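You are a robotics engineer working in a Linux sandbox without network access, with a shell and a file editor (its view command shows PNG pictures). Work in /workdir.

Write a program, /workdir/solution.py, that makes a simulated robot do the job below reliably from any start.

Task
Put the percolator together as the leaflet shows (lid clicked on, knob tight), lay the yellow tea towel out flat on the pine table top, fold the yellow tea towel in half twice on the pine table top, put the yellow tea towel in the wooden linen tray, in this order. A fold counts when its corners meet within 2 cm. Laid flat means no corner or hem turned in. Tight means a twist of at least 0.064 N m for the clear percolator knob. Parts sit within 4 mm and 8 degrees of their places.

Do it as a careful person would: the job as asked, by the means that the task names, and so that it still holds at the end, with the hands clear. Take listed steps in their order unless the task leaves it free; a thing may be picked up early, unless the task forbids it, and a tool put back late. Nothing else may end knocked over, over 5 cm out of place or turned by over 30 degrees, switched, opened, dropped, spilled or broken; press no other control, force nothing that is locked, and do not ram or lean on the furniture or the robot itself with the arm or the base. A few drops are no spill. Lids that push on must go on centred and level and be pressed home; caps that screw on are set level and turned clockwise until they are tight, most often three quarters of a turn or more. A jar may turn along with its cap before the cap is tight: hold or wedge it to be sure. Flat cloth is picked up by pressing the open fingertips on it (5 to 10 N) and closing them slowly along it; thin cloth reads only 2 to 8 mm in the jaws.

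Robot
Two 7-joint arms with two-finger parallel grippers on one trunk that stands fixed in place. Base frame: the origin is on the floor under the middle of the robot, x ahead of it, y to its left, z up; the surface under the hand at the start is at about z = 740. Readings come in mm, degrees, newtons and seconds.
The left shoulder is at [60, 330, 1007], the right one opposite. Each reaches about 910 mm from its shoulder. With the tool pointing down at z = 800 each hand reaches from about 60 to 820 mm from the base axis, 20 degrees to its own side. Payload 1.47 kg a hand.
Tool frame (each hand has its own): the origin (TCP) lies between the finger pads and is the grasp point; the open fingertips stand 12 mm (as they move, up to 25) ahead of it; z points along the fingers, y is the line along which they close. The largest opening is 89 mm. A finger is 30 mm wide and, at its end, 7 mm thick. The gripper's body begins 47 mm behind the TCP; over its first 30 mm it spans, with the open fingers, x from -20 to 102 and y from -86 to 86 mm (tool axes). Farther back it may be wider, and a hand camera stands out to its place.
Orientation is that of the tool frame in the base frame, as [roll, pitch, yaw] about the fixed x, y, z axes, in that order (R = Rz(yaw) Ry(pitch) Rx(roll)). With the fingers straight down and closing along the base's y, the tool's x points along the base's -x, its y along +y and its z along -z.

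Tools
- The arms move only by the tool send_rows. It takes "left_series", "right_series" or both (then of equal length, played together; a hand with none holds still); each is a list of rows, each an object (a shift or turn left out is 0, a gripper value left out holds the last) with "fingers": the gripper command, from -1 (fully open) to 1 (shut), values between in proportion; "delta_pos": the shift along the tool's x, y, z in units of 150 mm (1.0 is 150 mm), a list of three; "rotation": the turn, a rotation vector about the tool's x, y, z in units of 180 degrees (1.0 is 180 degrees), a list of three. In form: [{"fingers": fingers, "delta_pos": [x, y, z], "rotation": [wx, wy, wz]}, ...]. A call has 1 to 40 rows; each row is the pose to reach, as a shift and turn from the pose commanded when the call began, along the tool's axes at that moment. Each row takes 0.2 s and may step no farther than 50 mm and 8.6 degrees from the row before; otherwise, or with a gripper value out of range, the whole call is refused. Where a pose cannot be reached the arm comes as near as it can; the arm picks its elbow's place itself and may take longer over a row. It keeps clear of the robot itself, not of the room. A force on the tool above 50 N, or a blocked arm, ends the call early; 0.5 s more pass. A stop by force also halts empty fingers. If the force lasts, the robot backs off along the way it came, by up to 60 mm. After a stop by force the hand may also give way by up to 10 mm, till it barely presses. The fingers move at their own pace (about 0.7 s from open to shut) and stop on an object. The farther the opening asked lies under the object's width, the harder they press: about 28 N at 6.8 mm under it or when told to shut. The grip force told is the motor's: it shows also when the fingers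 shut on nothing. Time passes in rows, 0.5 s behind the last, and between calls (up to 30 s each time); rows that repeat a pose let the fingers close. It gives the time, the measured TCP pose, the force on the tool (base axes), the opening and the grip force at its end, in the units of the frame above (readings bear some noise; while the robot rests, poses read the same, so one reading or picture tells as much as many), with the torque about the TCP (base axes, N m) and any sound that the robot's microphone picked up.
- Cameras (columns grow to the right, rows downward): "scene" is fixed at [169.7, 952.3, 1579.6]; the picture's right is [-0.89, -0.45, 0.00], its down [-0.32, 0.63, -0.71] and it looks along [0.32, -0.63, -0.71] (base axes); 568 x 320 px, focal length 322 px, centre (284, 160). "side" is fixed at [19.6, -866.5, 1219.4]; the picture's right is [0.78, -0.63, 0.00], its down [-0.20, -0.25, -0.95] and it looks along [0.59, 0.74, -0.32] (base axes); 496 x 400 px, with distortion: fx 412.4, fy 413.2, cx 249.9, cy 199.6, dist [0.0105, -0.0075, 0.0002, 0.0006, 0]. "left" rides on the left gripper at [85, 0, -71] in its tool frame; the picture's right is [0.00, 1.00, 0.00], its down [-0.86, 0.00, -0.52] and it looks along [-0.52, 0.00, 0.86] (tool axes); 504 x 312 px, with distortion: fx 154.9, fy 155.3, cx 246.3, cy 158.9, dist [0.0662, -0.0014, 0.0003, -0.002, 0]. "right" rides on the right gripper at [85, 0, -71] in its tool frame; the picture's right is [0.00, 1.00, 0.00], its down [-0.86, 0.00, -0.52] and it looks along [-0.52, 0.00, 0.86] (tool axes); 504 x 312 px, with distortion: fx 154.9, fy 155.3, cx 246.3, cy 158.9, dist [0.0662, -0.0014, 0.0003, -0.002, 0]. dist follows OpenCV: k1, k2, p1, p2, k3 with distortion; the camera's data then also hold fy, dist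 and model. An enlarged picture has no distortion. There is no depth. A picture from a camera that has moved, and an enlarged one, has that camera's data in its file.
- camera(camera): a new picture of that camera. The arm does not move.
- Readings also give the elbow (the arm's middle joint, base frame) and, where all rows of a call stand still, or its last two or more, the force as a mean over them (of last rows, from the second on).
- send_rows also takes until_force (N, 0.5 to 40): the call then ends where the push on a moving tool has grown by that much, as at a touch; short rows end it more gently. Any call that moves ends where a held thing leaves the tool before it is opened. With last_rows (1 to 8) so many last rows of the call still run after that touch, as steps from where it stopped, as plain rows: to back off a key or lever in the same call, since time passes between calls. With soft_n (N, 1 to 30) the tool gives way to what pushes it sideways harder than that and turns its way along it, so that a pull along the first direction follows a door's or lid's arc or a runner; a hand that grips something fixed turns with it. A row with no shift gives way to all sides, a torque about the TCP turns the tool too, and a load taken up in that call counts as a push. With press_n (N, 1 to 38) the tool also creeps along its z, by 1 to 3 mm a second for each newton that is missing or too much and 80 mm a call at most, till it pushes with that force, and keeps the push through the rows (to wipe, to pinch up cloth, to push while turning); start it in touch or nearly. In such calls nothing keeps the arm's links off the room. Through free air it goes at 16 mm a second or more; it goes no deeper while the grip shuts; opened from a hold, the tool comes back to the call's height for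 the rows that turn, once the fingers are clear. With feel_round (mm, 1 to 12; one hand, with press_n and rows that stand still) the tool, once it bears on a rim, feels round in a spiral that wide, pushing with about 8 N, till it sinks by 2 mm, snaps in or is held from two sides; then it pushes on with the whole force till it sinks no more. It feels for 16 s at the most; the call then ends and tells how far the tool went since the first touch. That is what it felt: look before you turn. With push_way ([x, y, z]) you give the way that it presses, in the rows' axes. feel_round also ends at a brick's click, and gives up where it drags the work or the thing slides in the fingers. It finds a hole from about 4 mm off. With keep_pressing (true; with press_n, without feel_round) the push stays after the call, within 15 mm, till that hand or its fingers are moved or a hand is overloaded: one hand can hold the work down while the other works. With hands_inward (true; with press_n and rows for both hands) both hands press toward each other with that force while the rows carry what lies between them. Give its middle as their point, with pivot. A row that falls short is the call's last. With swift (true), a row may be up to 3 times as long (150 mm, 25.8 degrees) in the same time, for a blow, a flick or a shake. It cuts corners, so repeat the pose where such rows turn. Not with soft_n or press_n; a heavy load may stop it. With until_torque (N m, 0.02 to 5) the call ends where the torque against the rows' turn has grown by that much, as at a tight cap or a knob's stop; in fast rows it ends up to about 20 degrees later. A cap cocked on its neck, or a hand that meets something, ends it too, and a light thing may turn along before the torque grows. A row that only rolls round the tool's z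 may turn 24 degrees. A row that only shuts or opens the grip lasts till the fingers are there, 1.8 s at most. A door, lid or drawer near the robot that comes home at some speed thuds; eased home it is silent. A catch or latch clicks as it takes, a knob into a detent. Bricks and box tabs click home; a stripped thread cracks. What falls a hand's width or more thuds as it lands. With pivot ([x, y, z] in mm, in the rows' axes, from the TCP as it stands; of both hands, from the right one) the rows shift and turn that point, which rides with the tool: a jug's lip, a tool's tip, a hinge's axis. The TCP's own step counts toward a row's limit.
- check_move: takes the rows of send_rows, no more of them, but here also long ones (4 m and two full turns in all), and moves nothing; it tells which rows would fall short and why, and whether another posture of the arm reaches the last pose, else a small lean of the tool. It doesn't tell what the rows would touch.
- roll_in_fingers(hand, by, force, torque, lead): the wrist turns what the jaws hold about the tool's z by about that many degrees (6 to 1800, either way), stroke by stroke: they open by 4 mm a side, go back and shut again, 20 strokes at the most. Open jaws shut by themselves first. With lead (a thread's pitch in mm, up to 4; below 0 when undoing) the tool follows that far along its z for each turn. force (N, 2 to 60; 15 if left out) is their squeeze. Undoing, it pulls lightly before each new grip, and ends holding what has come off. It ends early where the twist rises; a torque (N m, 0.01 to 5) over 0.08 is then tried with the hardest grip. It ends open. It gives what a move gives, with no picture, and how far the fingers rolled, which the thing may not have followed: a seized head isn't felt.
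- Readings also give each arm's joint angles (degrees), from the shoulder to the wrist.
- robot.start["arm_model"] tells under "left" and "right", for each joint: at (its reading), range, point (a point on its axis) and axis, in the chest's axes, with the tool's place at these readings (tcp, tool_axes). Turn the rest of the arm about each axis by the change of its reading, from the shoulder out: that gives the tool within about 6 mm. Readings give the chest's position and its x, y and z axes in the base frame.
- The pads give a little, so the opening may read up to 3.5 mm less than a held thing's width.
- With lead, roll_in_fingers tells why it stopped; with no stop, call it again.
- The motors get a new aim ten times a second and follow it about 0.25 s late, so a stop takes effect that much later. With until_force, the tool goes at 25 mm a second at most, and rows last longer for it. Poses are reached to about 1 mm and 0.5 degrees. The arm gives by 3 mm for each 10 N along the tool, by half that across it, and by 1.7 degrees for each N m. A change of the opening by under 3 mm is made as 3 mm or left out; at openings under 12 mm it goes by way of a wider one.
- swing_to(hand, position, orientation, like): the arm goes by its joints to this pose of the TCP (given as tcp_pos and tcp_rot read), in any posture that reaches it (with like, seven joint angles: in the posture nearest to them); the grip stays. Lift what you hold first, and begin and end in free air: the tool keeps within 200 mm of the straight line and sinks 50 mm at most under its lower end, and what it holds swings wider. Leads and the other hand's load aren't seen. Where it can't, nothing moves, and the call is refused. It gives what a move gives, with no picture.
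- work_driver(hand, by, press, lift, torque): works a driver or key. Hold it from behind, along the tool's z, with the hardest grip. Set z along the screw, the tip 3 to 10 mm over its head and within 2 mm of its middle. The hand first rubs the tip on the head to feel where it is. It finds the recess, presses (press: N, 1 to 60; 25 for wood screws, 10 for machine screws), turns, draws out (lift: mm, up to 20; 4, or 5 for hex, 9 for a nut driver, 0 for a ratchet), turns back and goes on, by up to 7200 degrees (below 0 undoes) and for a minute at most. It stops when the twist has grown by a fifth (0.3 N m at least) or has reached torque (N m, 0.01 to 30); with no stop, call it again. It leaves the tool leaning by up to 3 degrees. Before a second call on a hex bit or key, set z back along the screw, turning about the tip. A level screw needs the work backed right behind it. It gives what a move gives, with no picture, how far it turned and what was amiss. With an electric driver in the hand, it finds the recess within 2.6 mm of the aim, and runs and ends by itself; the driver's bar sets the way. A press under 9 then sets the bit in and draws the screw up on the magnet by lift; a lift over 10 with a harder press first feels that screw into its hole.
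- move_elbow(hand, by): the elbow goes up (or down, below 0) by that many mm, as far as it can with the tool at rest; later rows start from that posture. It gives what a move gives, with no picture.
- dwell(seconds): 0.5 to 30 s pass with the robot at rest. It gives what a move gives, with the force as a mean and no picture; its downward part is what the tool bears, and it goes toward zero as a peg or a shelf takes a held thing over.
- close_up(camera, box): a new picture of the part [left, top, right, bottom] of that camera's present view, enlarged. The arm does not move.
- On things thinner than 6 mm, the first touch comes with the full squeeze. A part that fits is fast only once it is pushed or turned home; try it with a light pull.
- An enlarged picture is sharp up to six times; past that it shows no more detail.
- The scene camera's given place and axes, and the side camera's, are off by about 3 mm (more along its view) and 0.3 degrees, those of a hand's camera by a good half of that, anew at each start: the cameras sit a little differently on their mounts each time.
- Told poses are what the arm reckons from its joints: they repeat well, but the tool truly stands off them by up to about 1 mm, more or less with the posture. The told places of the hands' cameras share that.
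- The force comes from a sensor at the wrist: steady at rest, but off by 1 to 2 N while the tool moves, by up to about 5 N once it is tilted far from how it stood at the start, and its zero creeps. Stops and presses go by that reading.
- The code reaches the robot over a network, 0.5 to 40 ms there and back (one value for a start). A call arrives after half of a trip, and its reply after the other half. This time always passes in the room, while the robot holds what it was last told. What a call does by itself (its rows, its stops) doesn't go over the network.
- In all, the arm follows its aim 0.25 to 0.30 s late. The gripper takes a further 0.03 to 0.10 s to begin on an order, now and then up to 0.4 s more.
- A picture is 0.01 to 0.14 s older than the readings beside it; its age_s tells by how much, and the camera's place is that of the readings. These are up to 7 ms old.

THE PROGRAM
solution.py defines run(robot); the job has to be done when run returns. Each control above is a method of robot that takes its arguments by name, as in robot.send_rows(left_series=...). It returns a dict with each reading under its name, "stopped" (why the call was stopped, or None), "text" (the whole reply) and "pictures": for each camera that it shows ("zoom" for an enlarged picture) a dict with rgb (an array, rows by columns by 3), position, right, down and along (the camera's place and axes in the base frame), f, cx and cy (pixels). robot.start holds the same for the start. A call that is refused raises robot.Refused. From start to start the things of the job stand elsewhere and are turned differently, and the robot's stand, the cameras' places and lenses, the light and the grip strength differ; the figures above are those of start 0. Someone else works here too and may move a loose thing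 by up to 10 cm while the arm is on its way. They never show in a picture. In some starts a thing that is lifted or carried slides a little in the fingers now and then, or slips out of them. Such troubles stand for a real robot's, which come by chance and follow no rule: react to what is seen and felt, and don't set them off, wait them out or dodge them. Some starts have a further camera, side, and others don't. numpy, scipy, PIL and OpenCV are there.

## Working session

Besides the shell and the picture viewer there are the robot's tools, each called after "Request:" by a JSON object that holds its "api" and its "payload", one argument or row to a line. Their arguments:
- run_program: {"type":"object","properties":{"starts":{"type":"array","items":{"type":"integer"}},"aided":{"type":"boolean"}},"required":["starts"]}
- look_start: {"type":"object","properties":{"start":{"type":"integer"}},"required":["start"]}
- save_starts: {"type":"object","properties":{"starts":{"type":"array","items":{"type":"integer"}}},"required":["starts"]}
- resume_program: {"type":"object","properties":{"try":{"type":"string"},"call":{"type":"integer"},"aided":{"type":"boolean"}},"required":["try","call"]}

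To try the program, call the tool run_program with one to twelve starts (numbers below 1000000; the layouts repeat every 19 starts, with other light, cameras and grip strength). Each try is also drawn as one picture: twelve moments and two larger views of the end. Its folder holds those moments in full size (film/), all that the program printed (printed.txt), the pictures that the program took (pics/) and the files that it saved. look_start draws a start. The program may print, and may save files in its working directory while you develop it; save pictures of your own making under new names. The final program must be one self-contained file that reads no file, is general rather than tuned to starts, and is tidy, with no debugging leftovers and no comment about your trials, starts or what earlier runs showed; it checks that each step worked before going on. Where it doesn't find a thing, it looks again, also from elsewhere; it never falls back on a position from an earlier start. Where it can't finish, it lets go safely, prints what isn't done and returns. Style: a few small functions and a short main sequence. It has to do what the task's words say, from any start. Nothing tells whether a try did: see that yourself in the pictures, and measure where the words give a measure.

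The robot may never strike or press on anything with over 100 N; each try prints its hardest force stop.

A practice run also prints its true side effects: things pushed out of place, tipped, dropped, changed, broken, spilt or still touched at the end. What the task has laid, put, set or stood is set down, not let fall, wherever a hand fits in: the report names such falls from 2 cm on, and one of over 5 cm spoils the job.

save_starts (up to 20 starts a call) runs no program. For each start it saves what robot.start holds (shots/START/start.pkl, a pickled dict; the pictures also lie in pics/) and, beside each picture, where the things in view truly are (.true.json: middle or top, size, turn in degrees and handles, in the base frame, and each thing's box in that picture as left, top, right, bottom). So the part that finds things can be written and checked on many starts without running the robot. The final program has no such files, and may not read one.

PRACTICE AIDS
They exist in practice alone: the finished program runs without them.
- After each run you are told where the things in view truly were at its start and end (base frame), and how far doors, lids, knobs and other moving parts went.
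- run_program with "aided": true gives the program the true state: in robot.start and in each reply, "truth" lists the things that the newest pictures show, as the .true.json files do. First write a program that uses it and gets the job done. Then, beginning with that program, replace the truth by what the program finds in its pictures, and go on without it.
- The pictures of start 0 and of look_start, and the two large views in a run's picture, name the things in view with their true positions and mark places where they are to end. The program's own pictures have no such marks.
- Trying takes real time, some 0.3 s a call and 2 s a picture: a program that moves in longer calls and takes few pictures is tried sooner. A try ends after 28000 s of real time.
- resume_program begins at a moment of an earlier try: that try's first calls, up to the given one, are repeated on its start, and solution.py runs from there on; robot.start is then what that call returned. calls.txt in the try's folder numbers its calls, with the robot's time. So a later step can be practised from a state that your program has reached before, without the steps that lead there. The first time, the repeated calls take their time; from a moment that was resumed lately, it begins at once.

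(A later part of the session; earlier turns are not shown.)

Request:
{"api": "run_program", "payload": {
  "starts": [0,2,3,4,5,8,10,11,13,16,17,18],
  "aided": true
}}

```text
start 0: the program ran to its end; ended at 579 s after 314 calls; force stops 0; side effects: none; picture: runs/082_start0/film.png
truly, at the start (base frame, mm): percolator pot middle [642.0, 453.0, 802.0], turned -110.0 degrees; pump stem middle [478.0, 328.0, 808.0], turned -87.0 degrees; grounds basket middle [470.0, 421.0, 764.0], turned -87.0 degrees; spreader plate middle [367.0, 337.0, 750.0], turned -87.0 degrees; percolator lid middle [365.0, 462.0, 756.0], turned -87.0 degrees; clear percolator knob middle [468.0, 510.0, 758.0], turned -87.0 degrees; yellow tea towel middle [495.0, 66.0, 764.0], its own corners [[411.0, -12.0, 741.0], [472.0, 118.0, 741.0], [432.0, 136.0, 741.0], [576.0, -43.0, 741.0]], 21% lying open; pine table top top [670.0, 98.0, 740.0], turned 90.0 degrees; linen box top [506.0, -154.0, 746.0], turned -92.0 degrees; wooden linen tray middle [506.0, -154.0, 762.0], turned -92.0 degrees; draining tray middle [415.0, 415.0, 746.0], turned -87.0 degrees; percolator leaflet middle [770.0, 98.0, 873.0], turned -90.0 degrees
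truly, at the end (base frame, mm): percolator pot middle [642.0, 453.0, 802.0], turned -110.0 degrees; pump stem middle [528.0, 344.0, 808.0], turned -78.0 degrees; grounds basket middle [504.0, 435.0, 764.0], turned -78.0 degrees; spreader plate middle [416.0, 335.0, 750.0], turned -78.0 degrees; percolator lid middle [394.0, 459.0, 756.0], turned -78.0 degrees; clear percolator knob middle [489.0, 523.0, 758.0], turned -78.0 degrees; yellow tea towel middle [518.0, -176.0, 750.0], its own corners [[624.0, -100.0, 747.0], [623.0, -108.0, 761.0], [634.0, -113.0, 753.0], [623.0, -97.0, 747.0]], 26% lying open; pine table top top [670.0, 98.0, 740.0], turned 90.0 degrees; linen box top [519.0, -157.0, 746.0], turned -93.0 degrees; draining tray middle [451.0, 421.0, 746.0], turned -78.0 degrees; ginger tin middle [435.0, -636.0, 778.0], turned -95.0 degrees; nutmeg tin middle [515.0, -635.0, 778.0], turned -84.0 degrees; paprika tin middle [440.0, -730.0, 778.0], turned -86.0 degrees

start 2: the program ran to its end; ended at 532 s after 276 calls; force stops 0; side effects: none; picture: runs/082_start2/film.png
truly, at the start (base frame, mm): percolator pot middle [570.0, 303.0, 802.0], turned 85.0 degrees; pump stem middle [438.0, 140.0, 808.0], turned -85.0 degrees; grounds basket middle [427.0, 232.0, 764.0], turned -85.0 degrees; spreader plate middle [327.0, 146.0, 750.0], turned -85.0 degrees; percolator lid middle [321.0, 271.0, 756.0], turned -85.0 degrees; clear percolator knob middle [423.0, 321.0, 758.0], turned -85.0 degrees; yellow tea towel middle [436.0, -98.0, 770.0], its own corners [[349.0, -153.0, 741.0], [428.0, -42.0, 741.0], [373.0, -4.0, 741.0], [545.0, -186.0, 781.0]], 19% lying open; pine table top top [620.0, -52.0, 740.0], turned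 90.0 degrees; linen box top [427.0, -305.0, 746.0], turned -66.0 degrees; draining tray middle [373.0, 225.0, 746.0], turned -85.0 degrees; wooden linen tray middle [427.0, -305.0, 762.0], turned -66.0 degrees
truly, at the end (base frame, mm): percolator pot middle [570.0, 303.0, 802.0], turned 85.0 degrees; pump stem middle [438.0, 140.0, 808.0], turned -85.0 degrees; grounds basket middle [427.0, 232.0, 764.0], turned -85.0 degrees; spreader plate middle [327.0, 146.0, 750.0], turned -85.0 degrees; percolator lid middle [321.0, 271.0, 756.0], turned -85.0 degrees; clear percolator knob middle [423.0, 321.0, 758.0], turned -85.0 degrees; yellow tea towel middle [436.0, -318.0, 750.0], its own corners [[485.0, -197.0, 758.0], [484.0, -199.0, 747.0], [492.0, -197.0, 748.0], [485.0, -200.0, 750.0]], 26% lying open; pine table top top [620.0, -52.0, 740.0], turned 90.0 degrees; linen box top [434.0, -307.0, 746.0], turned -68.0 degrees; wooden linen tray middle [434.0, -307.0, 762.0], turned -68.0 degrees; draining tray middle [373.0, 225.0, 746.0], turned -85.0 degrees; swivel spout middle [650.0, 505.0, 792.0], turned -90.0 degrees; nylon bearing ring middle [555.0, 605.0, 744.0], turned -90.0 degrees

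start 3: the program ran to its end; ended at 589 s after 315 calls; force stops 0; side effects: none; picture: runs/082_start3/film.png
truly, at the start (base frame, mm): percolator pot middle [641.0, 378.0, 802.0], turned 130.0 degrees; pump stem middle [479.0, 236.0, 808.0], turned -80.0 degrees; grounds basket middle [460.0, 328.0, 764.0], turned -80.0 degrees; spreader plate middle [368.0, 232.0, 750.0], turned -80.0 degrees; percolator lid middle [350.0, 356.0, 756.0], turned -80.0 degrees; clear percolator knob middle [448.0, 416.0, 758.0], turned -80.0 degrees; yellow tea towel middle [508.0, -11.0, 766.0], its own corners [[423.0, -80.0, 741.0], [499.0, 39.0, 741.0], [454.0, 68.0, 761.0], [606.0, -95.0, 741.0]], 20% lying open; pine table top top [670.0, -2.0, 740.0], turned 90.0 degrees; linen box top [453.0, -307.0, 746.0], turned -97.0 degrees; draining tray middle [406.0, 315.0, 746.0], turned -80.0 degrees
truly, at the end (base frame, mm): percolator pot middle [641.0, 378.0, 802.0], turned 130.0 degrees; pump stem middle [512.0, 241.0, 808.0], turned -74.0 degrees; grounds basket middle [483.0, 330.0, 764.0], turned -74.0 degrees; spreader plate middle [402.0, 225.0, 750.0], turned -74.0 degrees; percolator lid middle [371.0, 347.0, 756.0], turned -74.0 degrees; clear percolator knob middle [462.0, 416.0, 758.0], turned -74.0 degrees; yellow tea towel middle [446.0, -305.0, 750.0], its own corners [[552.0, -224.0, 754.0], [548.0, -225.0, 748.0], [546.0, -223.0, 747.0], [546.0, -227.0, 764.0]], 26% lying open; pine table top top [670.0, -2.0, 740.0], turned 90.0 degrees; linen box top [453.0, -308.0, 746.0], turned -97.0 degrees; draining tray middle [431.0, 312.0, 746.0], turned -74.0 degrees; wooden linen tray middle [453.0, -308.0, 762.0], turned -97.0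 degrees; ginger tin middle [435.0, -735.0, 778.0], turned -95.0 degrees

start 4: the program ran to its end; ended at 809 s after 434 calls; force stops 0; side effects: none; picture: runs/082_start4/film.png
truly, at the start (base frame, mm): percolator pot middle [597.0, 314.0, 802.0], turned -53.0 degrees; pump stem middle [441.0, 218.0, 808.0], turned -92.0 degrees; grounds basket middle [442.0, 311.0, 764.0], turned -92.0 degrees; spreader plate middle [332.0, 237.0, 750.0], turned -92.0 degrees; percolator lid middle [341.0, 362.0, 756.0], turned -92.0 degrees; clear percolator knob middle [448.0, 400.0, 758.0], turned -92.0 degrees; yellow tea towel middle [431.0, -59.0, 765.0], its own corners [[345.0, -129.0, 741.0], [420.0, 2.0, 741.0], [378.0, 32.0, 744.0], [528.0, -143.0, 741.0]], 20% lying open; pine table top top [670.0, -2.0, 740.0], turned 90.0 degrees; linen box top [485.0, -324.0, 746.0], turned -85.0 degrees; wooden linen tray middle [485.0, -324.0, 762.0], turned -85.0 degrees; draining tray middle [387.0, 310.0, 746.0], turned -92.0 degrees; percolator leaflet middle [766.0, -23.0, 873.0], turned -91.0 degrees
truly, at the end (base frame, mm): percolator pot middle [597.0, 314.0, 802.0], turned -53.0 degrees; pump stem middle [441.0, 218.0, 808.0], turned -92.0 degrees; grounds basket middle [442.0, 311.0, 764.0], turned -92.0 degrees; spreader plate middle [332.0, 237.0, 750.0], turned -92.0 degrees; percolator lid middle [341.0, 362.0, 756.0], turned -92.0 degrees; clear percolator knob middle [448.0, 400.0, 758.0], turned -92.0 degrees; yellow tea towel middle [469.0, -329.0, 749.0], its own corners [[555.0, -228.0, 750.0], [550.0, -228.0, 751.0], [552.0, -229.0, 762.0], [547.0, -229.0, 747.0]], 26% lying open; pine table top top [670.0, -2.0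, 740.0], turned 90.0 degrees; linen box top [480.0, -322.0, 746.0], turned -85.0 degrees; draining tray middle [387.0, 310.0, 746.0], turned -92.0 degrees; wooden linen tray middle [480.0, -322.0, 762.0], turned -85.0 degrees; ginger tin middle [435.0, -735.0, 778.0], turned -95.0 degrees

start 5: the program ran to its end; ended at 559 s after 303 calls; force stops 0; side effects: none; picture: runs/082_start5/film.png
truly, at the start (base frame, mm): percolator pot middle [557.0, 432.0, 802.0], turned 156.0 degrees; pump stem middle [402.0, 332.0, 808.0], turned -88.0 degrees; grounds basket middle [396.0, 425.0, 764.0], turned -88.0 degrees; spreader plate middle [291.0, 343.0, 750.0], turned -88.0 degrees; percolator lid middle [291.0, 468.0, 756.0], turned -88.0 degrees; clear percolator knob middle [395.0, 514.0, 758.0], turned -88.0 degrees; yellow tea towel middle [452.0, 87.0, 769.0], its own corners [[370.0, 15.0, 741.0], [440.0, 128.0, 741.0], [395.0, 168.0, 741.0], [536.0, 1.0, 741.0]], 19% lying open; pine table top top [620.0, 98.0, 740.0], turned 90.0 degrees; linen box top [436.0, -236.0, 746.0], turned -94.0 degrees; percolator leaflet middle [714.0, 105.0, 873.0], turned -89.0 degrees; draining tray middle [341.0, 420.0, 746.0], turned -88.0 degrees; wooden linen tray middle [436.0, -236.0, 762.0], turned -94.0 degrees; swivel spout middle [650.0, 655.0, 792.0], turned -90.0 degrees
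truly, at the end (base frame, mm): percolator pot middle [557.0, 432.0, 802.0], turned 156.0 degrees; pump stem middle [402.0, 332.0, 808.0], turned -88.0 degrees; grounds basket middle [396.0, 425.0, 764.0], turned -88.0 degrees; spreader plate middle [291.0, 343.0, 750.0], turned -88.0 degrees; percolator lid middle [291.0, 468.0, 756.0], turned -88.0 degrees; clear percolator knob middle [395.0, 514.0, 758.0], turned -88.0 degrees; yellow tea towel middle [441.0, -246.0, 750.0], its own corners [[560.0, -185.0, 757.0], [556.0, -185.0, 747.0], [543.0, -165.0, 747.0], [551.0, -185.0, 758.0]], 26% lying open; pine table top top [620.0, 98.0, 740.0], turned 90.0 degrees; linen box top [437.0, -234.0, 746.0], turned -93.0 degrees; draining tray middle [341.0, 420.0, 746.0], turned -88.0 degrees; ginger tin middle [385.0, -636.0, 778.0], turned -95.0 degrees; nutmeg tin middle [465.0, -635.0, 778.0], turned -84.0 degrees; wooden linen tray middle [437.0, -234.0, 762.0], turned -93.0 degrees; paprika tin middle [390.0, -730.0, 778.0], turned -86.0 degrees; moving label middle [605.0, -615.0, 815.0], turned -90.0 degrees; oregano tin middle [470.0, -730.0, 778.0], turned -93.0 degrees

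start 8: the program ran to its end; ended at 586 s after 303 calls; force stops 0; side effects: none; picture: runs/082_start8/film.png
truly, at the start (base frame, mm): percolator pot middle [560.0, 366.0, 802.0], turned 5.0 degrees; pump stem middle [394.0, 219.0, 808.0], turned -92.0 degrees; grounds basket middle [395.0, 312.0, 764.0], turned -92.0 degrees; spreader plate middle [285.0, 238.0, 750.0], turned -92.0 degrees; percolator lid middle [294.0, 363.0, 756.0], turned -92.0 degrees; clear percolator knob middle [402.0, 401.0, 758.0], turned -92.0 degrees; yellow tea towel middle [485.0, 4.0, 765.0], its own corners [[389.0, -63.0, 741.0], [478.0, 45.0, 741.0], [429.0, 83.0, 741.0], [545.0, -134.0, 741.0]], 23% lying open; pine table top top [620.0, -2.0, 740.0], turned 90.0 degrees; linen box top [447.0, -363.0, 746.0], turned -91.0 degrees; draining tray middle [340.0, 311.0, 746.0], turned -92.0 degrees; percolator leaflet middle [690.0, -3.0, 873.0], turned -86.0 degrees; wooden linen tray middle [447.0, -363.0, 762.0], turned -91.0 degrees
truly, at the end (base frame, mm): percolator pot middle [560.0, 366.0, 802.0], turned 5.0 degrees; pump stem middle [394.0, 219.0, 808.0], turned -92.0 degrees; grounds basket middle [395.0, 312.0, 764.0], turned -92.0 degrees; spreader plate middle [285.0, 238.0, 750.0], turned -92.0 degrees; percolator lid middle [294.0, 363.0, 756.0], turned -92.0 degrees; clear percolator knob middle [402.0, 401.0, 758.0], turned -92.0 degrees; yellow tea towel middle [439.0, -371.0, 750.0], its own corners [[533.0, -279.0, 756.0], [524.0, -282.0, 747.0], [537.0, -284.0, 748.0], [536.0, -282.0, 749.0]], 26% lying open; pine table top top [620.0, -2.0, 740.0], turned 90.0 degrees; linen box top [447.0, -364.0, 746.0], turned -91.0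 degrees; wooden linen tray middle [447.0, -364.0, 762.0], turned -91.0 degrees; draining tray middle [340.0, 311.0, 746.0], turned -92.0 degrees; ginger tin middle [385.0, -735.0, 778.0], turned -95.0 degrees; nutmeg tin middle [465.0, -735.0, 778.0], turned -84.0 degrees; swivel spout middle [650.0, 555.0, 792.0], turned -90.0 degrees

start 10: the program ran to its end; ended at 769 s after 405 calls; force stops 0; side effects: none; picture: runs/082_start10/film.png
truly, at the start (base frame, mm): percolator pot middle [586.0, 320.0, 802.0], turned -130.0 degrees; pump stem middle [397.0, 204.0, 808.0], turned -96.0 degrees; grounds basket middle [404.0, 297.0, 764.0], turned -96.0 degrees; spreader plate middle [289.0, 231.0, 750.0], turned -96.0 degrees; percolator lid middle [307.0, 355.0, 756.0], turned -96.0 degrees; clear percolator knob middle [417.0, 385.0, 758.0], turned -96.0 degrees; yellow tea towel middle [428.0, -73.0, 770.0], its own corners [[344.0, -139.0, 741.0], [419.0, -15.0, 741.0], [374.0, 5.0, 741.0], [510.0, -164.0, 741.0]], 19% lying open; pine table top top [620.0, -2.0, 740.0], turned 90.0 degrees; linen box top [379.0, -332.0, 746.0], turned -85.0 degrees; draining tray middle [349.0, 300.0, 746.0], turned -96.0 degrees; wooden linen tray middle [379.0, -332.0, 762.0], turned -85.0 degrees; percolator leaflet middle [700.0, -25.0, 873.0], turned -92.0 degrees
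truly, at the end (base frame, mm): percolator pot middle [586.0, 320.0, 802.0], turned -130.0 degrees; pump stem middle [397.0, 204.0, 808.0], turned -96.0 degrees; grounds basket middle [404.0, 297.0, 764.0], turned -96.0 degrees; spreader plate middle [289.0, 231.0, 750.0], turned -96.0 degrees; percolator lid middle [307.0, 355.0, 756.0], turned -96.0 degrees; clear percolator knob middle [417.0, 385.0, 758.0], turned -96.0 degrees; yellow tea towel middle [385.0, -347.0, 750.0], its own corners [[477.0, -263.0, 762.0], [478.0, -264.0, 747.0], [486.0, -258.0, 748.0], [478.0, -256.0, 750.0]], 26% lying open; pine table top top [620.0, -2.0, 740.0], turned 90.0 degrees; linen box top [390.0, -333.0, 746.0], turned -86.0 degrees; wooden linen tray middle [390.0, -333.0, 762.0], turned -86.0 degrees; draining tray middle [349.0, 300.0, 746.0], turned -96.0 degrees; ginger tin middle [385.0, -735.0, 778.0], turned -95.0 degrees; nutmeg tin middle [465.0, -735.0, 778.0], turned -84.0 degrees; swivel spout middle [650.0, 555.0, 792.0], turned -90.0 degrees

start 11: the program ran to its end; ended at 579 s after 303 calls; force stops 0; side effects: none; picture: runs/082_start11/film.png
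truly, at the start (base frame, mm): percolator pot middle [592.0, 484.0, 802.0], turned 75.0 degrees; pump stem middle [421.0, 294.0, 808.0], turned -96.0 degrees; grounds basket middle [428.0, 387.0, 764.0], turned -96.0 degrees; spreader plate middle [313.0, 320.0, 750.0], turned -96.0 degrees; percolator lid middle [330.0, 444.0, 756.0], turned -96.0 degrees; clear percolator knob middle [440.0, 475.0, 758.0], turned -96.0 degrees; yellow tea towel middle [403.0, 50.0, 766.0], its own corners [[327.0, -33.0, 741.0], [378.0, 94.0, 741.0], [346.0, 115.0, 741.0], [518.0, -13.0, 743.0]], 20% lying open; pine table top top [620.0, 98.0, 740.0], turned 90.0 degrees; linen box top [406.0, -227.0, 746.0], turned -90.0 degrees; wooden linen tray middle [406.0, -227.0, 762.0], turned -90.0 degrees; percolator leaflet middle [713.0, 83.0, 873.0], turned -91.0 degrees; draining tray middle [373.0, 390.0, 746.0], turned -96.0 degrees
truly, at the end (base frame, mm): percolator pot middle [592.0, 484.0, 802.0], turned 75.0 degrees; pump stem middle [421.0, 294.0, 808.0], turned -96.0 degrees; grounds basket middle [428.0, 387.0, 764.0], turned -96.0 degrees; spreader plate middle [313.0, 320.0, 750.0], turned -96.0 degrees; percolator lid middle [330.0, 444.0, 756.0], turned -96.0 degrees; clear percolator knob middle [440.0, 475.0, 758.0], turned -96.0 degrees; yellow tea towel middle [401.0, -238.0, 749.0], its own corners [[505.0, -157.0, 751.0], [505.0, -160.0, 750.0], [505.0, -159.0, 747.0], [497.0, -158.0, 758.0]], 26% lying open; pine table top top [620.0, 98.0, 740.0], turned 90.0 degrees; linen box top [400.0, -226.0, 746.0], turned -90.0 degrees; draining tray middle [373.0, 390.0, 746.0], turned -96.0 degrees; ginger tin middle [385.0, -635.0, 778.0], turned -95.0 degrees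; nutmeg tin middle [465.0, -635.0, 778.0], turned -84.0 degrees; wooden linen tray middle [400.0, -226.0, 762.0], turned -90.0 degrees; moving label middle [605.0, -615.0, 815.0], turned -90.0 degrees; paprika tin middle [390.0, -730.0, 778.0], turned -86.0 degrees; oregano tin middle [470.0, -730.0, 778.0], turned -93.0 degrees

start 13: the program ran to its end; ended at 527 s after 281 calls; force stops 0; side effects: linen box was pushed out of place; picture: runs/082_start13/film.png
truly, at the start (base frame, mm): percolator pot middle [539.0, 284.0, 802.0], turned 103.0 degrees; pump stem middle [396.0, 270.0, 808.0], turned -95.0 degrees; grounds basket middle [401.0, 363.0, 764.0], turned -95.0 degrees; spreader plate middle [288.0, 294.0, 750.0], turned -95.0 degrees; percolator lid middle [302.0, 418.0, 756.0], turned -95.0 degrees; clear percolator knob middle [412.0, 451.0, 758.0], turned -95.0 degrees; yellow tea towel middle [446.0, 49.0, 768.0], its own corners [[354.0, -13.0, 741.0], [435.0, 108.0, 741.0], [387.0, 149.0, 741.0], [505.0, -71.0, 741.0]], 21% lying open; pine table top top [620.0, 48.0, 740.0], turned 90.0 degrees; linen box top [421.0, -290.0, 746.0], turned -97.0 degrees; wooden linen tray middle [421.0, -290.0, 762.0], turned -97.0 degrees; percolator leaflet middle [720.0, 48.0, 873.0], turned -90.0 degrees; draining tray middle [346.0, 364.0, 746.0], turned -95.0 degrees
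truly, at the end (base frame, mm): percolator pot middle [539.0, 284.0, 802.0], turned 103.0 degrees; pump stem middle [396.0, 270.0, 808.0], turned -95.0 degrees; grounds basket middle [401.0, 363.0, 764.0], turned -95.0 degrees; spreader plate middle [288.0, 294.0, 750.0], turned -95.0 degrees; percolator lid middle [302.0, 418.0, 756.0], turned -95.0 degrees; clear percolator knob middle [412.0, 451.0, 758.0], turned -95.0 degrees; yellow tea towel middle [418.0, -85.0, 744.0], its own corners [[609.0, -258.0, 754.0], [323.0, -235.0, 741.0], [341.0, 1.0, 742.0], [559.0, 35.0, 778.0]], 68% lying open; pine table top top [620.0, 48.0, 740.0], turned 90.0 degrees; linen box top [397.0, -506.0, 746.0], turned -90.0 degrees; wooden linen tray middle [397.0, -506.0, 762.0], turned -90.0 degrees; ginger tin middle [385.0, -685.0, 778.0], turned -95.0 degrees; nutmeg tin middle [465.0, -685.0, 778.0], turned -84.0 degrees; percolator leaflet middle [738.0, 49.0, 873.0], turned -90.0 degrees; moving label middle [605.0, -665.0, 815.0], turned -90.0 degrees

start 16: the program ran to its end; ended at 697 s after 366 calls; force stops 0; side effects: none; picture: runs/082_start16/film.png
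truly, at the start (base frame, mm): percolator pot middle [595.0, 311.0, 802.0], turned -80.0 degrees; pump stem middle [407.0, 248.0, 808.0], turned -87.0 degrees; grounds basket middle [400.0, 340.0, 764.0], turned -87.0 degrees; spreader plate middle [297.0, 257.0, 750.0], turned -87.0 degrees; percolator lid middle [295.0, 382.0, 756.0], turned -87.0 degrees; clear percolator knob middle [398.0, 429.0, 758.0], turned -87.0 degrees; yellow tea towel middle [385.0, -25.0, 768.0], its own corners [[306.0, -89.0, 741.0], [376.0, 28.0, 741.0], [331.0, 61.0, 741.0], [475.0, -124.0, 741.0]], 21% lying open; pine table top top [620.0, -2.0, 740.0], turned 90.0 degrees; linen box top [416.0, -283.0, 746.0], turned -116.0 degrees; draining tray middle [345.0, 335.0, 746.0], turned -87.0 degrees; wooden linen tray middle [416.0, -283.0, 762.0], turned -116.0 degrees; percolator leaflet middle [720.0, -2.0, 873.0], turned -90.0 degrees
truly, at the end (base frame, mm): percolator pot middle [595.0, 311.0, 802.0], turned -80.0 degrees; pump stem middle [407.0, 248.0, 808.0], turned -87.0 degrees; grounds basket middle [400.0, 340.0, 764.0], turned -87.0 degrees; spreader plate middle [297.0, 257.0, 750.0], turned -87.0 degrees; percolator lid middle [295.0, 382.0, 756.0], turned -87.0 degrees; clear percolator knob middle [398.0, 429.0, 758.0], turned -87.0 degrees; yellow tea towel middle [418.0, -300.0, 749.0], its own corners [[546.0, -281.0, 755.0], [544.0, -277.0, 750.0], [549.0, -282.0, 751.0], [547.0, -277.0, 752.0]], 26% lying open; pine table top top [620.0, -2.0, 740.0], turned 90.0 degrees; linen box top [420.0, -283.0, 746.0], turned -116.0 degrees; draining tray middle [345.0, 335.0, 746.0], turned -87.0 degrees; wooden linen tray middle [420.0, -283.0, 762.0], turned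 -116.0 degrees; ginger tin middle [385.0, -735.0, 778.0], turned -95.0 degrees; nutmeg tin middle [465.0, -735.0, 778.0], turned -84.0 degrees; swivel spout middle [650.0, 555.0, 792.0], turned -90.0 degrees

start 17: the program ran to its end; ended at 527 s after 317 calls; force stops 0; side effects: linen box was pushed out of place; picture: runs/082_start17/film.png
truly, at the start (base frame, mm): percolator pot middle [551.0, 424.0, 802.0], turned -40.0 degrees; pump stem middle [396.0, 291.0, 808.0], turned -89.0 degrees; grounds basket middle [392.0, 384.0, 764.0], turned -89.0 degrees; spreader plate middle [286.0, 305.0, 750.0], turned -89.0 degrees; percolator lid middle [289.0, 430.0, 756.0], turned -89.0 degrees; clear percolator knob middle [395.0, 473.0, 758.0], turned -89.0 degrees; yellow tea towel middle [483.0, 62.0, 767.0], its own corners [[384.0, 20.0, 741.0], [481.0, 116.0, 741.0], [457.0, 159.0, 759.0], [541.0, -46.0, 741.0]], 22% lying open; pine table top top [620.0, 48.0, 740.0], turned 90.0 degrees; linen box top [386.0, -236.0, 746.0], turned -96.0 degrees; wooden linen tray middle [386.0, -236.0, 762.0], turned -96.0 degrees; draining tray middle [337.0, 380.0, 746.0], turned -89.0 degrees; percolator leaflet middle [696.0, 47.0, 873.0], turned -93.0 degrees
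truly, at the end (base frame, mm): percolator pot middle [551.0, 424.0, 802.0], turned -40.0 degrees; pump stem middle [477.0, 293.0, 808.0], turned -75.0 degrees; grounds basket middle [450.0, 381.0, 764.0], turned -76.0 degrees; spreader plate middle [366.0, 280.0, 750.0], turned -75.0 degrees; percolator lid middle [338.0, 402.0, 756.0], turned -75.0 degrees; clear percolator knob middle [430.0, 469.0, 758.0], turned -76.0 degrees; yellow tea towel middle [450.0, -7.0, 742.0], its own corners [[607.0, -224.0, 749.0], [614.0, 170.0, 765.0], [306.0, 213.0, 741.0], [272.0, -212.0, 741.0]], 96% lying open; pine table top top [620.0, 48.0, 740.0], turned 90.0 degrees; linen box top [390.0, -467.0, 746.0], turned -90.0 degrees; wooden linen tray middle [390.0, -467.0, 762.0], turned -90.0 degrees; ginger tin middle [385.0, -685.0, 778.0], turned -95.0 degrees; nutmeg tin middle [465.0, -685.0, 778.0], turned -84.0 degrees; percolator leaflet middle [736.0, 50.0, 873.0], turned -90.0 degrees; moving label middle [605.0, -665.0, 815.0], turned -90.0 degrees

start 18: the program ran to its end; ended at 542 s after 299 calls; force stops 0; side effects: linen box was pushed out of place; picture: runs/082_start18/film.png
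truly, at the start (base frame, mm): percolator pot middle [590.0, 469.0, 802.0], turned -137.0 degrees; pump stem middle [403.0, 316.0, 808.0], turned -89.0 degrees; grounds basket middle [398.0, 409.0, 764.0], turned -89.0 degrees; spreader plate middle [293.0, 329.0, 750.0], turned -89.0 degrees; percolator lid middle [295.0, 454.0, 756.0], turned -89.0 degrees; clear percolator knob middle [400.0, 498.0, 758.0], turned -89.0 degrees; yellow tea towel middle [401.0, 71.0, 765.0], its own corners [[308.0, 19.0, 741.0], [395.0, 129.0, 741.0], [334.0, 159.0, 741.0], [500.0, -21.0, 741.0]], 21% lying open; linen box top [378.0, -229.0, 746.0], turned -92.0 degrees; draining tray middle [344.0, 405.0, 746.0], turned -89.0 degrees; percolator leaflet middle [667.0, 105.0, 873.0], turned -82.0 degrees; swivel spout middle [650.0, 655.0, 792.0], turned -90.0 degrees; wooden linen tray middle [378.0, -229.0, 762.0], turned -92.0 degrees; spout rest middle [653.0, 655.0, 763.0], turned -90.0 degrees
truly, at the end (base frame, mm): percolator pot middle [590.0, 469.0, 802.0], turned -137.0 degrees; pump stem middle [403.0, 316.0, 808.0], turned -89.0 degrees; grounds basket middle [398.0, 409.0, 764.0], turned -89.0 degrees; spreader plate middle [293.0, 329.0, 750.0], turned -89.0 degrees; percolator lid middle [295.0, 454.0, 756.0], turned -89.0 degrees; clear percolator knob middle [400.0, 498.0, 758.0], turned -89.0 degrees; yellow tea towel middle [408.0, 0.0, 741.0], its own corners [[240.0, -218.0, 741.0], [245.0, 220.0, 741.0], [576.0, 215.0, 742.0], [575.0, -209.0, 741.0]], 100% lying open; pine table top top [620.0, 98.0, 740.0], turned 90.0 degrees; linen box top [395.0, -458.0, 746.0], turned -90.0 degrees; wooden linen tray middle [395.0, -458.0, 762.0], turned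 -90.0 degrees; ginger tin middle [385.0, -635.0, 778.0], turned -95.0 degrees; nutmeg tin middle [465.0, -635.0, 778.0], turned -84.0 degrees; paprika tin middle [390.0, -730.0, 778.0], turned -86.0 degrees; moving label middle [605.0, -615.0, 815.0], turned -90.0 degrees; percolator leaflet middle [709.0, 96.0, 873.0], turned -89.0 degrees; oregano tin middle [470.0, -730.0, 778.0], turned -93.0 degrees
```

```bash
cd /workdir; ./ev.py 082 190 | sed -E 's/ZONE[^|]*//; s/\|[0-9]+ (half|folded|smoothed) 0\.[0-9]+//g' | cut -c1-1200
```

```text
== 0 |1  0.216 r3.8 |2  0.442 TRAIL 307 0 l4.9 W435/2.4/3.8 |3  0.568 [1.13 0.17 -0.8] l4.9 r2.4 W366/2.1/2.4 |6  0.895 [1.16 0.78] <0 [6 -29. -12 -45] 9 21 9> l0.0 r2.8 ! not in the hand |7  0.875 [1.14 0.62] <0 [7 -39 -7 -45] 9 14 20> l5.2 r6.3 W405/2.4/2.4 |10  1.011 [1.18 1.17] <0 [2 -2. 3 1. ] 2 5 6> FOLD1 l2.4 r2.4 half{0,-4 -1,-5}  LEAN 35 35 28  |13  0.251 folded<25>{-1,-3,1 0,2,4 -4,-19,15} <3 [-1 -3 -3 -7] 2 4 2>  smoothed<16>{-1,-3,1 0,3,4 -3,-6,14} |15  0.254 <3 [-0 -3 -0 -6] 3 3 2> AWAY LIFT 7.7 7.3 |16  0.258 in<19>{-1,-2,1 12,11,5 9,0,16} <3 [11 -9 -5 5] 4 14 17> a<19>{-1,-2,1 12,11,4 8,0,14} b<19>{-1,-1,1 13,11,4 8,1,14} c<18>{-1,-1,1 12,11,4 7,0,14} d<20>{-3,-1,0 12,11,6 8,0,15} DONE 545 home<20>{-1,3,0 10,-13,6 -1,-8,14}
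== 10 |1  0.198 r5.3 |2  0.207 TRAIL 256 -0 TROUBLE trails too short |3  0.205 r3.4 |4  0.354 TRAIL 243 -1 TROUBLE trails too short |5  0.353 r5.3 |6  0.171 TRAIL 160 0 TROUBLE trails too short |7  0.174 r2.3 |8  0.281 TRAIL 351 -0 l2.3 W501/2.3/2.3 |9  0.548 [1.13 0.75 0.07] l2.3 r9.1 W420/2.3/9.9 |12  1.002 [1.09 0.96] <0 [4 -4. -3 -1] 2 11 12> l3.4 r2.3 W401/3.4/2.3 |15  0.984 [1.15 1.11] <0 [4 -7 -5 -6] 4 6 5> FOLD1 l2.3 r2.3 half{-8,3 -7,3}  LEAN 35 35 35  |18  0.26 folded<27>{-8,4,0 -21,-12,0 -21,-12,11} <3 [7. -7 -8 6] 4 9 14>  smoothed<24>{-8,4,0 -21,-11,0 -21,-5,10} |20  0.261 <3 [5 -7 -5 5] 3 7 8> AWAY LIFT 5.3 7.2 |21  0.254 in<21>{-6,9,1 -8,2,3 1,1,19} <3 [7. -11 -1 -1] 3 9 6> a<18>{-7,9,1 -9,1,3 -1,0,16} b<18>{-7,9,1 -9,2,3 -2,0,16} c<19>{-6,9,1 -8,2,3 -2,0,17} d<17>{-6,9,1 -9,1,3 -2,-1,14} DONE 737 home<17>{8,6,1 0,8,3 -1,1,15}
== 11 |1  0.204 r7.3 |2  0.451 TRAIL 355 0 l3.1 W464/3.1/6.5 |3  0.565 [1.07 0.4] l2.1 r2.3 W339/2.1/2.3 |6  0.887 [1.17 0.73] l2.3 r3.9 W414/2.3/2.3 |9  1.012 [1.14 1.1] <0 [3 -2 3 -0] 1 6 6> FOLD1 l2.3 r2.9 half{0,-5 1,-2}  LEAN 35 35 32  |12  0.255 folded<21>{2,-2,3 -2,-1,4 -8,-15,12} <3 [-2 -2 -6. 1] 2 5 7>  smoothed<16>{2,-2,3 -2,-1,4 -7,-5,13} |14  0.258 <3 [-1 -3 -1 1] 3 4 3> AWAY LIFT 7.3 7.3 |15  0.254 in<20>{1,-1,4 -1,0,6 1,-8,18} <3 [3 -3 -6 -3] 2 3 5> a<18>{1,-1,3 0,0,5 2,-8,16} b<18>{1,0,4 0,1,5 2,-8,16} c<18>{2,0,3 0,1,5 2,-8,16} d<13>{2,0,3 -2,0,4 0,-8,10} DONE 546 home<14>{0,-1,3 0,2,4 -8,1,11}
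== 13 |1  0.218 r5.7 |2  0.39 TRAIL 425 0 l2.7 W499/2.7/1.5 |3  0.586 [1.05 0.44] l6.8 r2.7 W329/1.9/2.7 |6  0.891 [1.17] r2.3 |7  0.518 TRAIL 425 0 l11.0 W499/1.5/2.3 |8  0.576 [0.92 0.71] l2.3 r11.0 W316/2.3/10.6 |11  0.852 [0.9 0.49] r6.5 |12  0.335 TRAIL 403 1 l2.3 W499/2.3/1.5 |13  0.485 [0.76 -0.17] l2.3 r4.9 W344/1.9/4.9 |16  0.713 [0.86 0.53 -0.86] l4.9 r1.5 W279/2.3/1.5 |19  0.699 [0.93 -0.82]
== 16 |1  0.214 r3.9 |2  0.499 TRAIL 371 0 l2.3 W478/2.3/4.4 |3  0.556 [1.02 0.49] l3.9 r2.3 W322/3.9/2.3 |6  0.609 [0.67 -0.25 -0.52] r2.3 |7  0.511 [0.16] TRAIL 370 0 l10.3 W448/3.7/2.3 |8  0.561 [1.1 0.94 0.12] l2.3 r2.1 W360/2.3/2.1 |11  0.896 [1.15 1.03] l2.8 r2.3 W405/2.8/2.3 |14  1.013 [1.17 1.16] <0 [5 0 1. 0] 1 5 5> FOLD1 l2.3 r5.3 half{-2,3 -6,5}  LEAN 35 35 35  |17  0.26 folded<10>{0,2,2 -5,-5,2 -8,-4,3} <3 [-0 -6 -4 7] 2 5 3>  smoothed<9>{0,3,1 -4,-4,2 -7,-2,5} |19  0.263 <3 [2 -8 -1 10] 2 4 6> AWAY LIFT 4.4 11.3 |20  0.257 in<11>{3,7,2 1,1,2 6,2,9} <3 [5 -3 -1 -3] 3 4 6> a<10>{2,7,1 1,2,2 5,3,8} b<10>{3,7,1 1,2,2 5,3,8} c<9>{2,7,1 1,2,2 4,3,7} d<8>{2,7,2 -1,3,2 2,4,6} DONE 663 home<7>{5,-5,1 3,0,2 2,-4,5}
== 17 |1  0.235 r7.9 |2  0.345 TRAIL 365 0 l2.5 W462/2.5/2.9 |3  0.55 [1.08 0.5] <0 [49 -27 49 -27] 3 143 202> l5.0 r2.5 W326/2.9/2.5 |6  0.892 [1.03 0.84 0.42] <0 [-11 43 -11 43] 5 60 45> l0.0 r2.5 ! not in the hand |7  0.887 [0.97 0.87 -0.04] <0 [-27 0 -49. -10] 10 38 22> l0.0 r2.9 STOP t 297 l [367 217 794. 80 -0 0] F [0. 0. 0] gap 0 22 3 left hand: the held thing left the tool; the commanded pose is now the STOP t 297 r [327 -151 784 -90 1 0] F [0 -0 -0] gap 2 12 3 left hand: the held thing left the tool; the commanded pose is now the TROUBLE could not be carried on |8  0.878 [0.94 0.83 0.82] <0 [-27 -1. -46 -22] 9 29 22> l5.0 r2.9 W374/3.6/2.5 |11  0.74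 [0.84 0.59] l6.1 r2.5 W336/2.2/2.5 |14  0.77 [0.9 0.46 -0.67] l2.5 r2.5 W284/2.5/2.5 |17  0.888 [1.02 0.73] <0 [19. 6 19. 6] 1 82 103> l0.0 r2.5 STOP t 461 l [370 211 793 83 -0. -0] F [0 0 0] gap 0 22 3 left hand: the held thing left the tool; the commanded pose is now the STOP t 461 r [319. -168 784 -93 1 -0] F [0 -0 -0] gap 2 27 3 left hand: the held thing left the tool; the commanded pose is now the TROUBLE could not be carried on |18  0.879 [0.98 0.87 0.51] l4.7 r2.9 W381/2.5/2.9 |21  0.97 [1.02 0.85 0.84]
== 18 |1  0.217 r6.5 |2  0.476 TRAIL 346 0 l4.0 W440/3.6/3.2 |3  0.617 [1.05 0.33 -1.02] l6.1 r2.5 W365/2.9/2.5 |6  0.764 [0.96 -0.94] l6.8 r7.6 W357/2.9/2.5 |9  0.682 [0.56 0.56 -0.01] l12.2 r3.2 W367/4.7/2.9 |12  0.58 [0.29 0.15 -0.78] r2.5 |13  0.444 TRAIL 366 0 l4.7 W474/4.3/2.5 |14  0.508 [1.03 0.71 0.1] l2.9 r2.5 W321/2.5/2.5 |17  0.859 [1.14 0.87] l6.5 r2.5 W413/2.9/2.5 |20  0.995 [1.17 1.15] <0 [4. -4 -1 -1] 1 8 12> l2.5 r2.9 W409/2.5/2.5 |23  1.007 [1.17 1.15]
== 2 |1  0.211 r2.5 |2  0.385 TRAIL 350 -1 l12.0 W500/12.0/2.5 |3  0.568 [1.17 0.86 0.01] l2.5 r2.5 W413/2.5/2.5 |6  0.999 [1.15 1.09] <0 [4. -0 -0 -6] 3 10 11> FOLD1 l2.5 r5.5 half{-1,1 4,5}  LEAN 35 35 35  |9  0.259 folded<19>{-3,-9,1 0,1,2 -12,-7,13} <3 [0 -4 -6 6] 3 6 8>  smoothed<17>{-4,-7,0 0,1,2 -12,-4,12} |11  0.264 <3 [-2 1 -1 7. ] 4 3 5> AWAY LIFT 4.8 7.2 |12  0.251 in<14>{0,8,1 2,0,3 2,3,14} <3 [6 -10 -3. -5] 9 3 3> a<13>{1,8,1 2,0,3 2,3,13} b<12>{1,8,1 2,0,3 1,3,12} c<13>{1,7,1 2,0,3 1,2,13} d<11>{1,8,1 1,0,2 -2,2,10} DONE 500 home<12>{8,2,1 1,-1,3 1,2,11}
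== 3 |1  0.208 r0.0 ! not in the hand |2  0.226 r8.1 |3  0.308 [0.32] TRAIL 341 -0 l5.3 W461/2.3/3.2 |4  0.535 [1.04] l6.4 r2.3 W353/2.3/2.8 |7  0.897 [1.15 0.68] l2.3 r2.3 W414/2.3/2.3 |10  0.998 [1.16 1.12] <0 [5 -7 -1 -1] 3 7 4> FOLD1 l6.4 r6.9 half{-2,-3 -1,-2}  LEAN 35 35 30  |13  0.259 folded<20>{0,-2,2 -9,2,4 -11,-8,14} <3 [-1 -4 -2 5] 2 2 4>  smoothed<21>{0,-1,2 -8,3,4 -8,-1,19} |15  0.262 <3 [0 -5 0 6] 3 4 6> AWAY LIFT 4.4 7.1 |16  0.256 in<22>{2,2,1 1,5,6 7,0,21} <3 [2 -7 -0 -0] 8 3 3> a<19>{2,2,1 1,5,6 6,0,18} b<19>{2,3,1 1,6,7 5,1,18} c<18>{2,3,1 1,6,7 5,1,17} d<18>{2,3,1 1,6,7 5,1,17} DONE 556 home<17>{2,-2,1 6,-1,7 0,-4,17}
== 4 |1  0.201 r2.9 |2  0.349 TRAIL 346 0 l2.9 W472/2.6/2.9 |3  0.58 [-0.41 -0.98] r5.8 |4  0.644 [-0.64] TRAIL 329 -0 l2.6 W454/2.6/3.2 |5  0.524 [0.87 0.71 0.71] l2.6 r7.0 W306/2.6/3.2 |8  0.793 [0.96 0.61] l6.4 r2.9 W344/2.9/2.6 |11  0.969 [1.17 0.87] <0 [4 -13 -5 0] 2 30 39> l2.6 r5.8 W406/2.6/1.9 |14  0.903 [1.08 0.96] <0 [0 -36 4 -36] 4 10 16> l9.0 r2.6 W403/3.2/2.6 |17  0.894 [1.16 0.73] <0 [7 -35 -7 -40] 7 13 6> l2.6 r5.8 W410/2.6/2.6 |20  1.004 [1.18 1.07] <0 [-2 -2 5 0] 1 10 14> l1.9 r2.9 W408/1.9/2.6 |23  1.004 [1.14 1.11] <0 [2 -3 1 -3] 1 7 6> FOLD1 l2.6 r2.6 half{-3,3 2,5}  LEAN 35 35 30  |26  0.26 folded<18>{0,4,2 -3,-2,2 -9,-1,16} <3 [-1 -5 1 3] 2 5 5>  smoothed<16>{0,4,2 -3,-1,2 -10,3,12} |28  0.262 <3 [1 -6 2 4] 3 9 6> AWAY LIFT 9.0 7.7 |29  0.252 in<16>{-1,9,3 -1,3,5 1,5,15} <3 [4 -8. -0 -7] 8 3 2> a<16>{-1,9,3 -1,3,4 1,6,15} b<16>{-1,8,3 0,2,4 1,5,15} c<16>{-1,9,3 -1,2,4 1,5,15} d<16>{-1,8,3 -1,2,4 0,5,15} DONE 777 home<16>{8,1,3 3,1,4 5,0,15}
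== 5 |1  0.193 r2.9 |2  0.547 TRAIL 368 0 l2.9 W475/2.9/2.9 |3  0.56 [1.06 0.63 -0.8] l2.1 r2.5 W350/2.1/2.5 |6  0.886 [1.16 0.82] l2.5 r8.7 W411/2.5/9.1 |9  1.01 [1.15 1.13] <0 [3 -0 -0. -0] 0 5 8> FOLD1 l2.5 r2.5 half{2,-10 -2,-2}  LEAN 35 35 35  |12  0.256 folded<19>{3,-4,2 -6,-15,10 -2,-4,12} <3 [-1 -2 -4 1] 2 6 8>  smoothed<14>{3,-4,2 -2,-3,12 -4,-6,12} |14  0.259 <3 [-0 -2. -1 1] 2 2 4> AWAY LIFT 4.0 5.1 |15  0.266 in<28>{-19,-14,0 0,4,11 1,-5,13} <3 [16 -5 -6 9] 4 12 17> a<28>{-19,-14,0 -1,4,11 0,-5,13} b<29>{-20,-14,0 0,4,11 0,-5,13} c<29>{-19,-14,0 0,5,10 1,-4,10} d<29>{-19,-15,0 0,4,10 1,-5,10} DONE 525 home<28>{-13,20,0 4,0,10 -5,0,11}
== 8 |1  0.236 r2.4 |2  0.434 TRAIL 405 0 l3.6 W501/3.6/2.4 |3  0.573 [1.05 0.92 0.63] l1.9 r2.4 W332/1.9/2.4 |6  0.891 [0.67 0.44] l13.2 r1.9 W419/1.9/1.9 |9  0.994 [1.15] <0 [3. 1 -7 -6. ] 5 7 7> FOLD1 l5.5 r2.4 half{-9,-1 0,3}  LEAN 35 35 35  |12  0.26 folded<22>{-7,-1,0 -14,-5,1 -21,-5,4} <3 [-6. -9 0 12] 4 4 4>  smoothed<22>{-8,-1,1 -15,-3,1 -21,-2,5} |14  0.266 <3 [0 -8 2 12] 4 5 7> AWAY LIFT 4.3 7.7 |15  0.256 in<13>{2,12,2 1,12,4 0,9,10} <3 [8 -7. 0 -6] 10 5 5> a<13>{3,12,2 2,12,3 0,9,10} b<13>{3,13,2 2,12,3 0,9,10} c<13>{2,12,1 1,11,3 -1,8,10} d<13>{2,13,1 0,12,2 -3,9,9} DONE 553 home<13>{13,-2,1 12,0,2 9,3,9}
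```

```bash
cd /workdir; ./ev.py 082 236 13,17,18,0,16 >/dev/null
```

```text
(no output)
```

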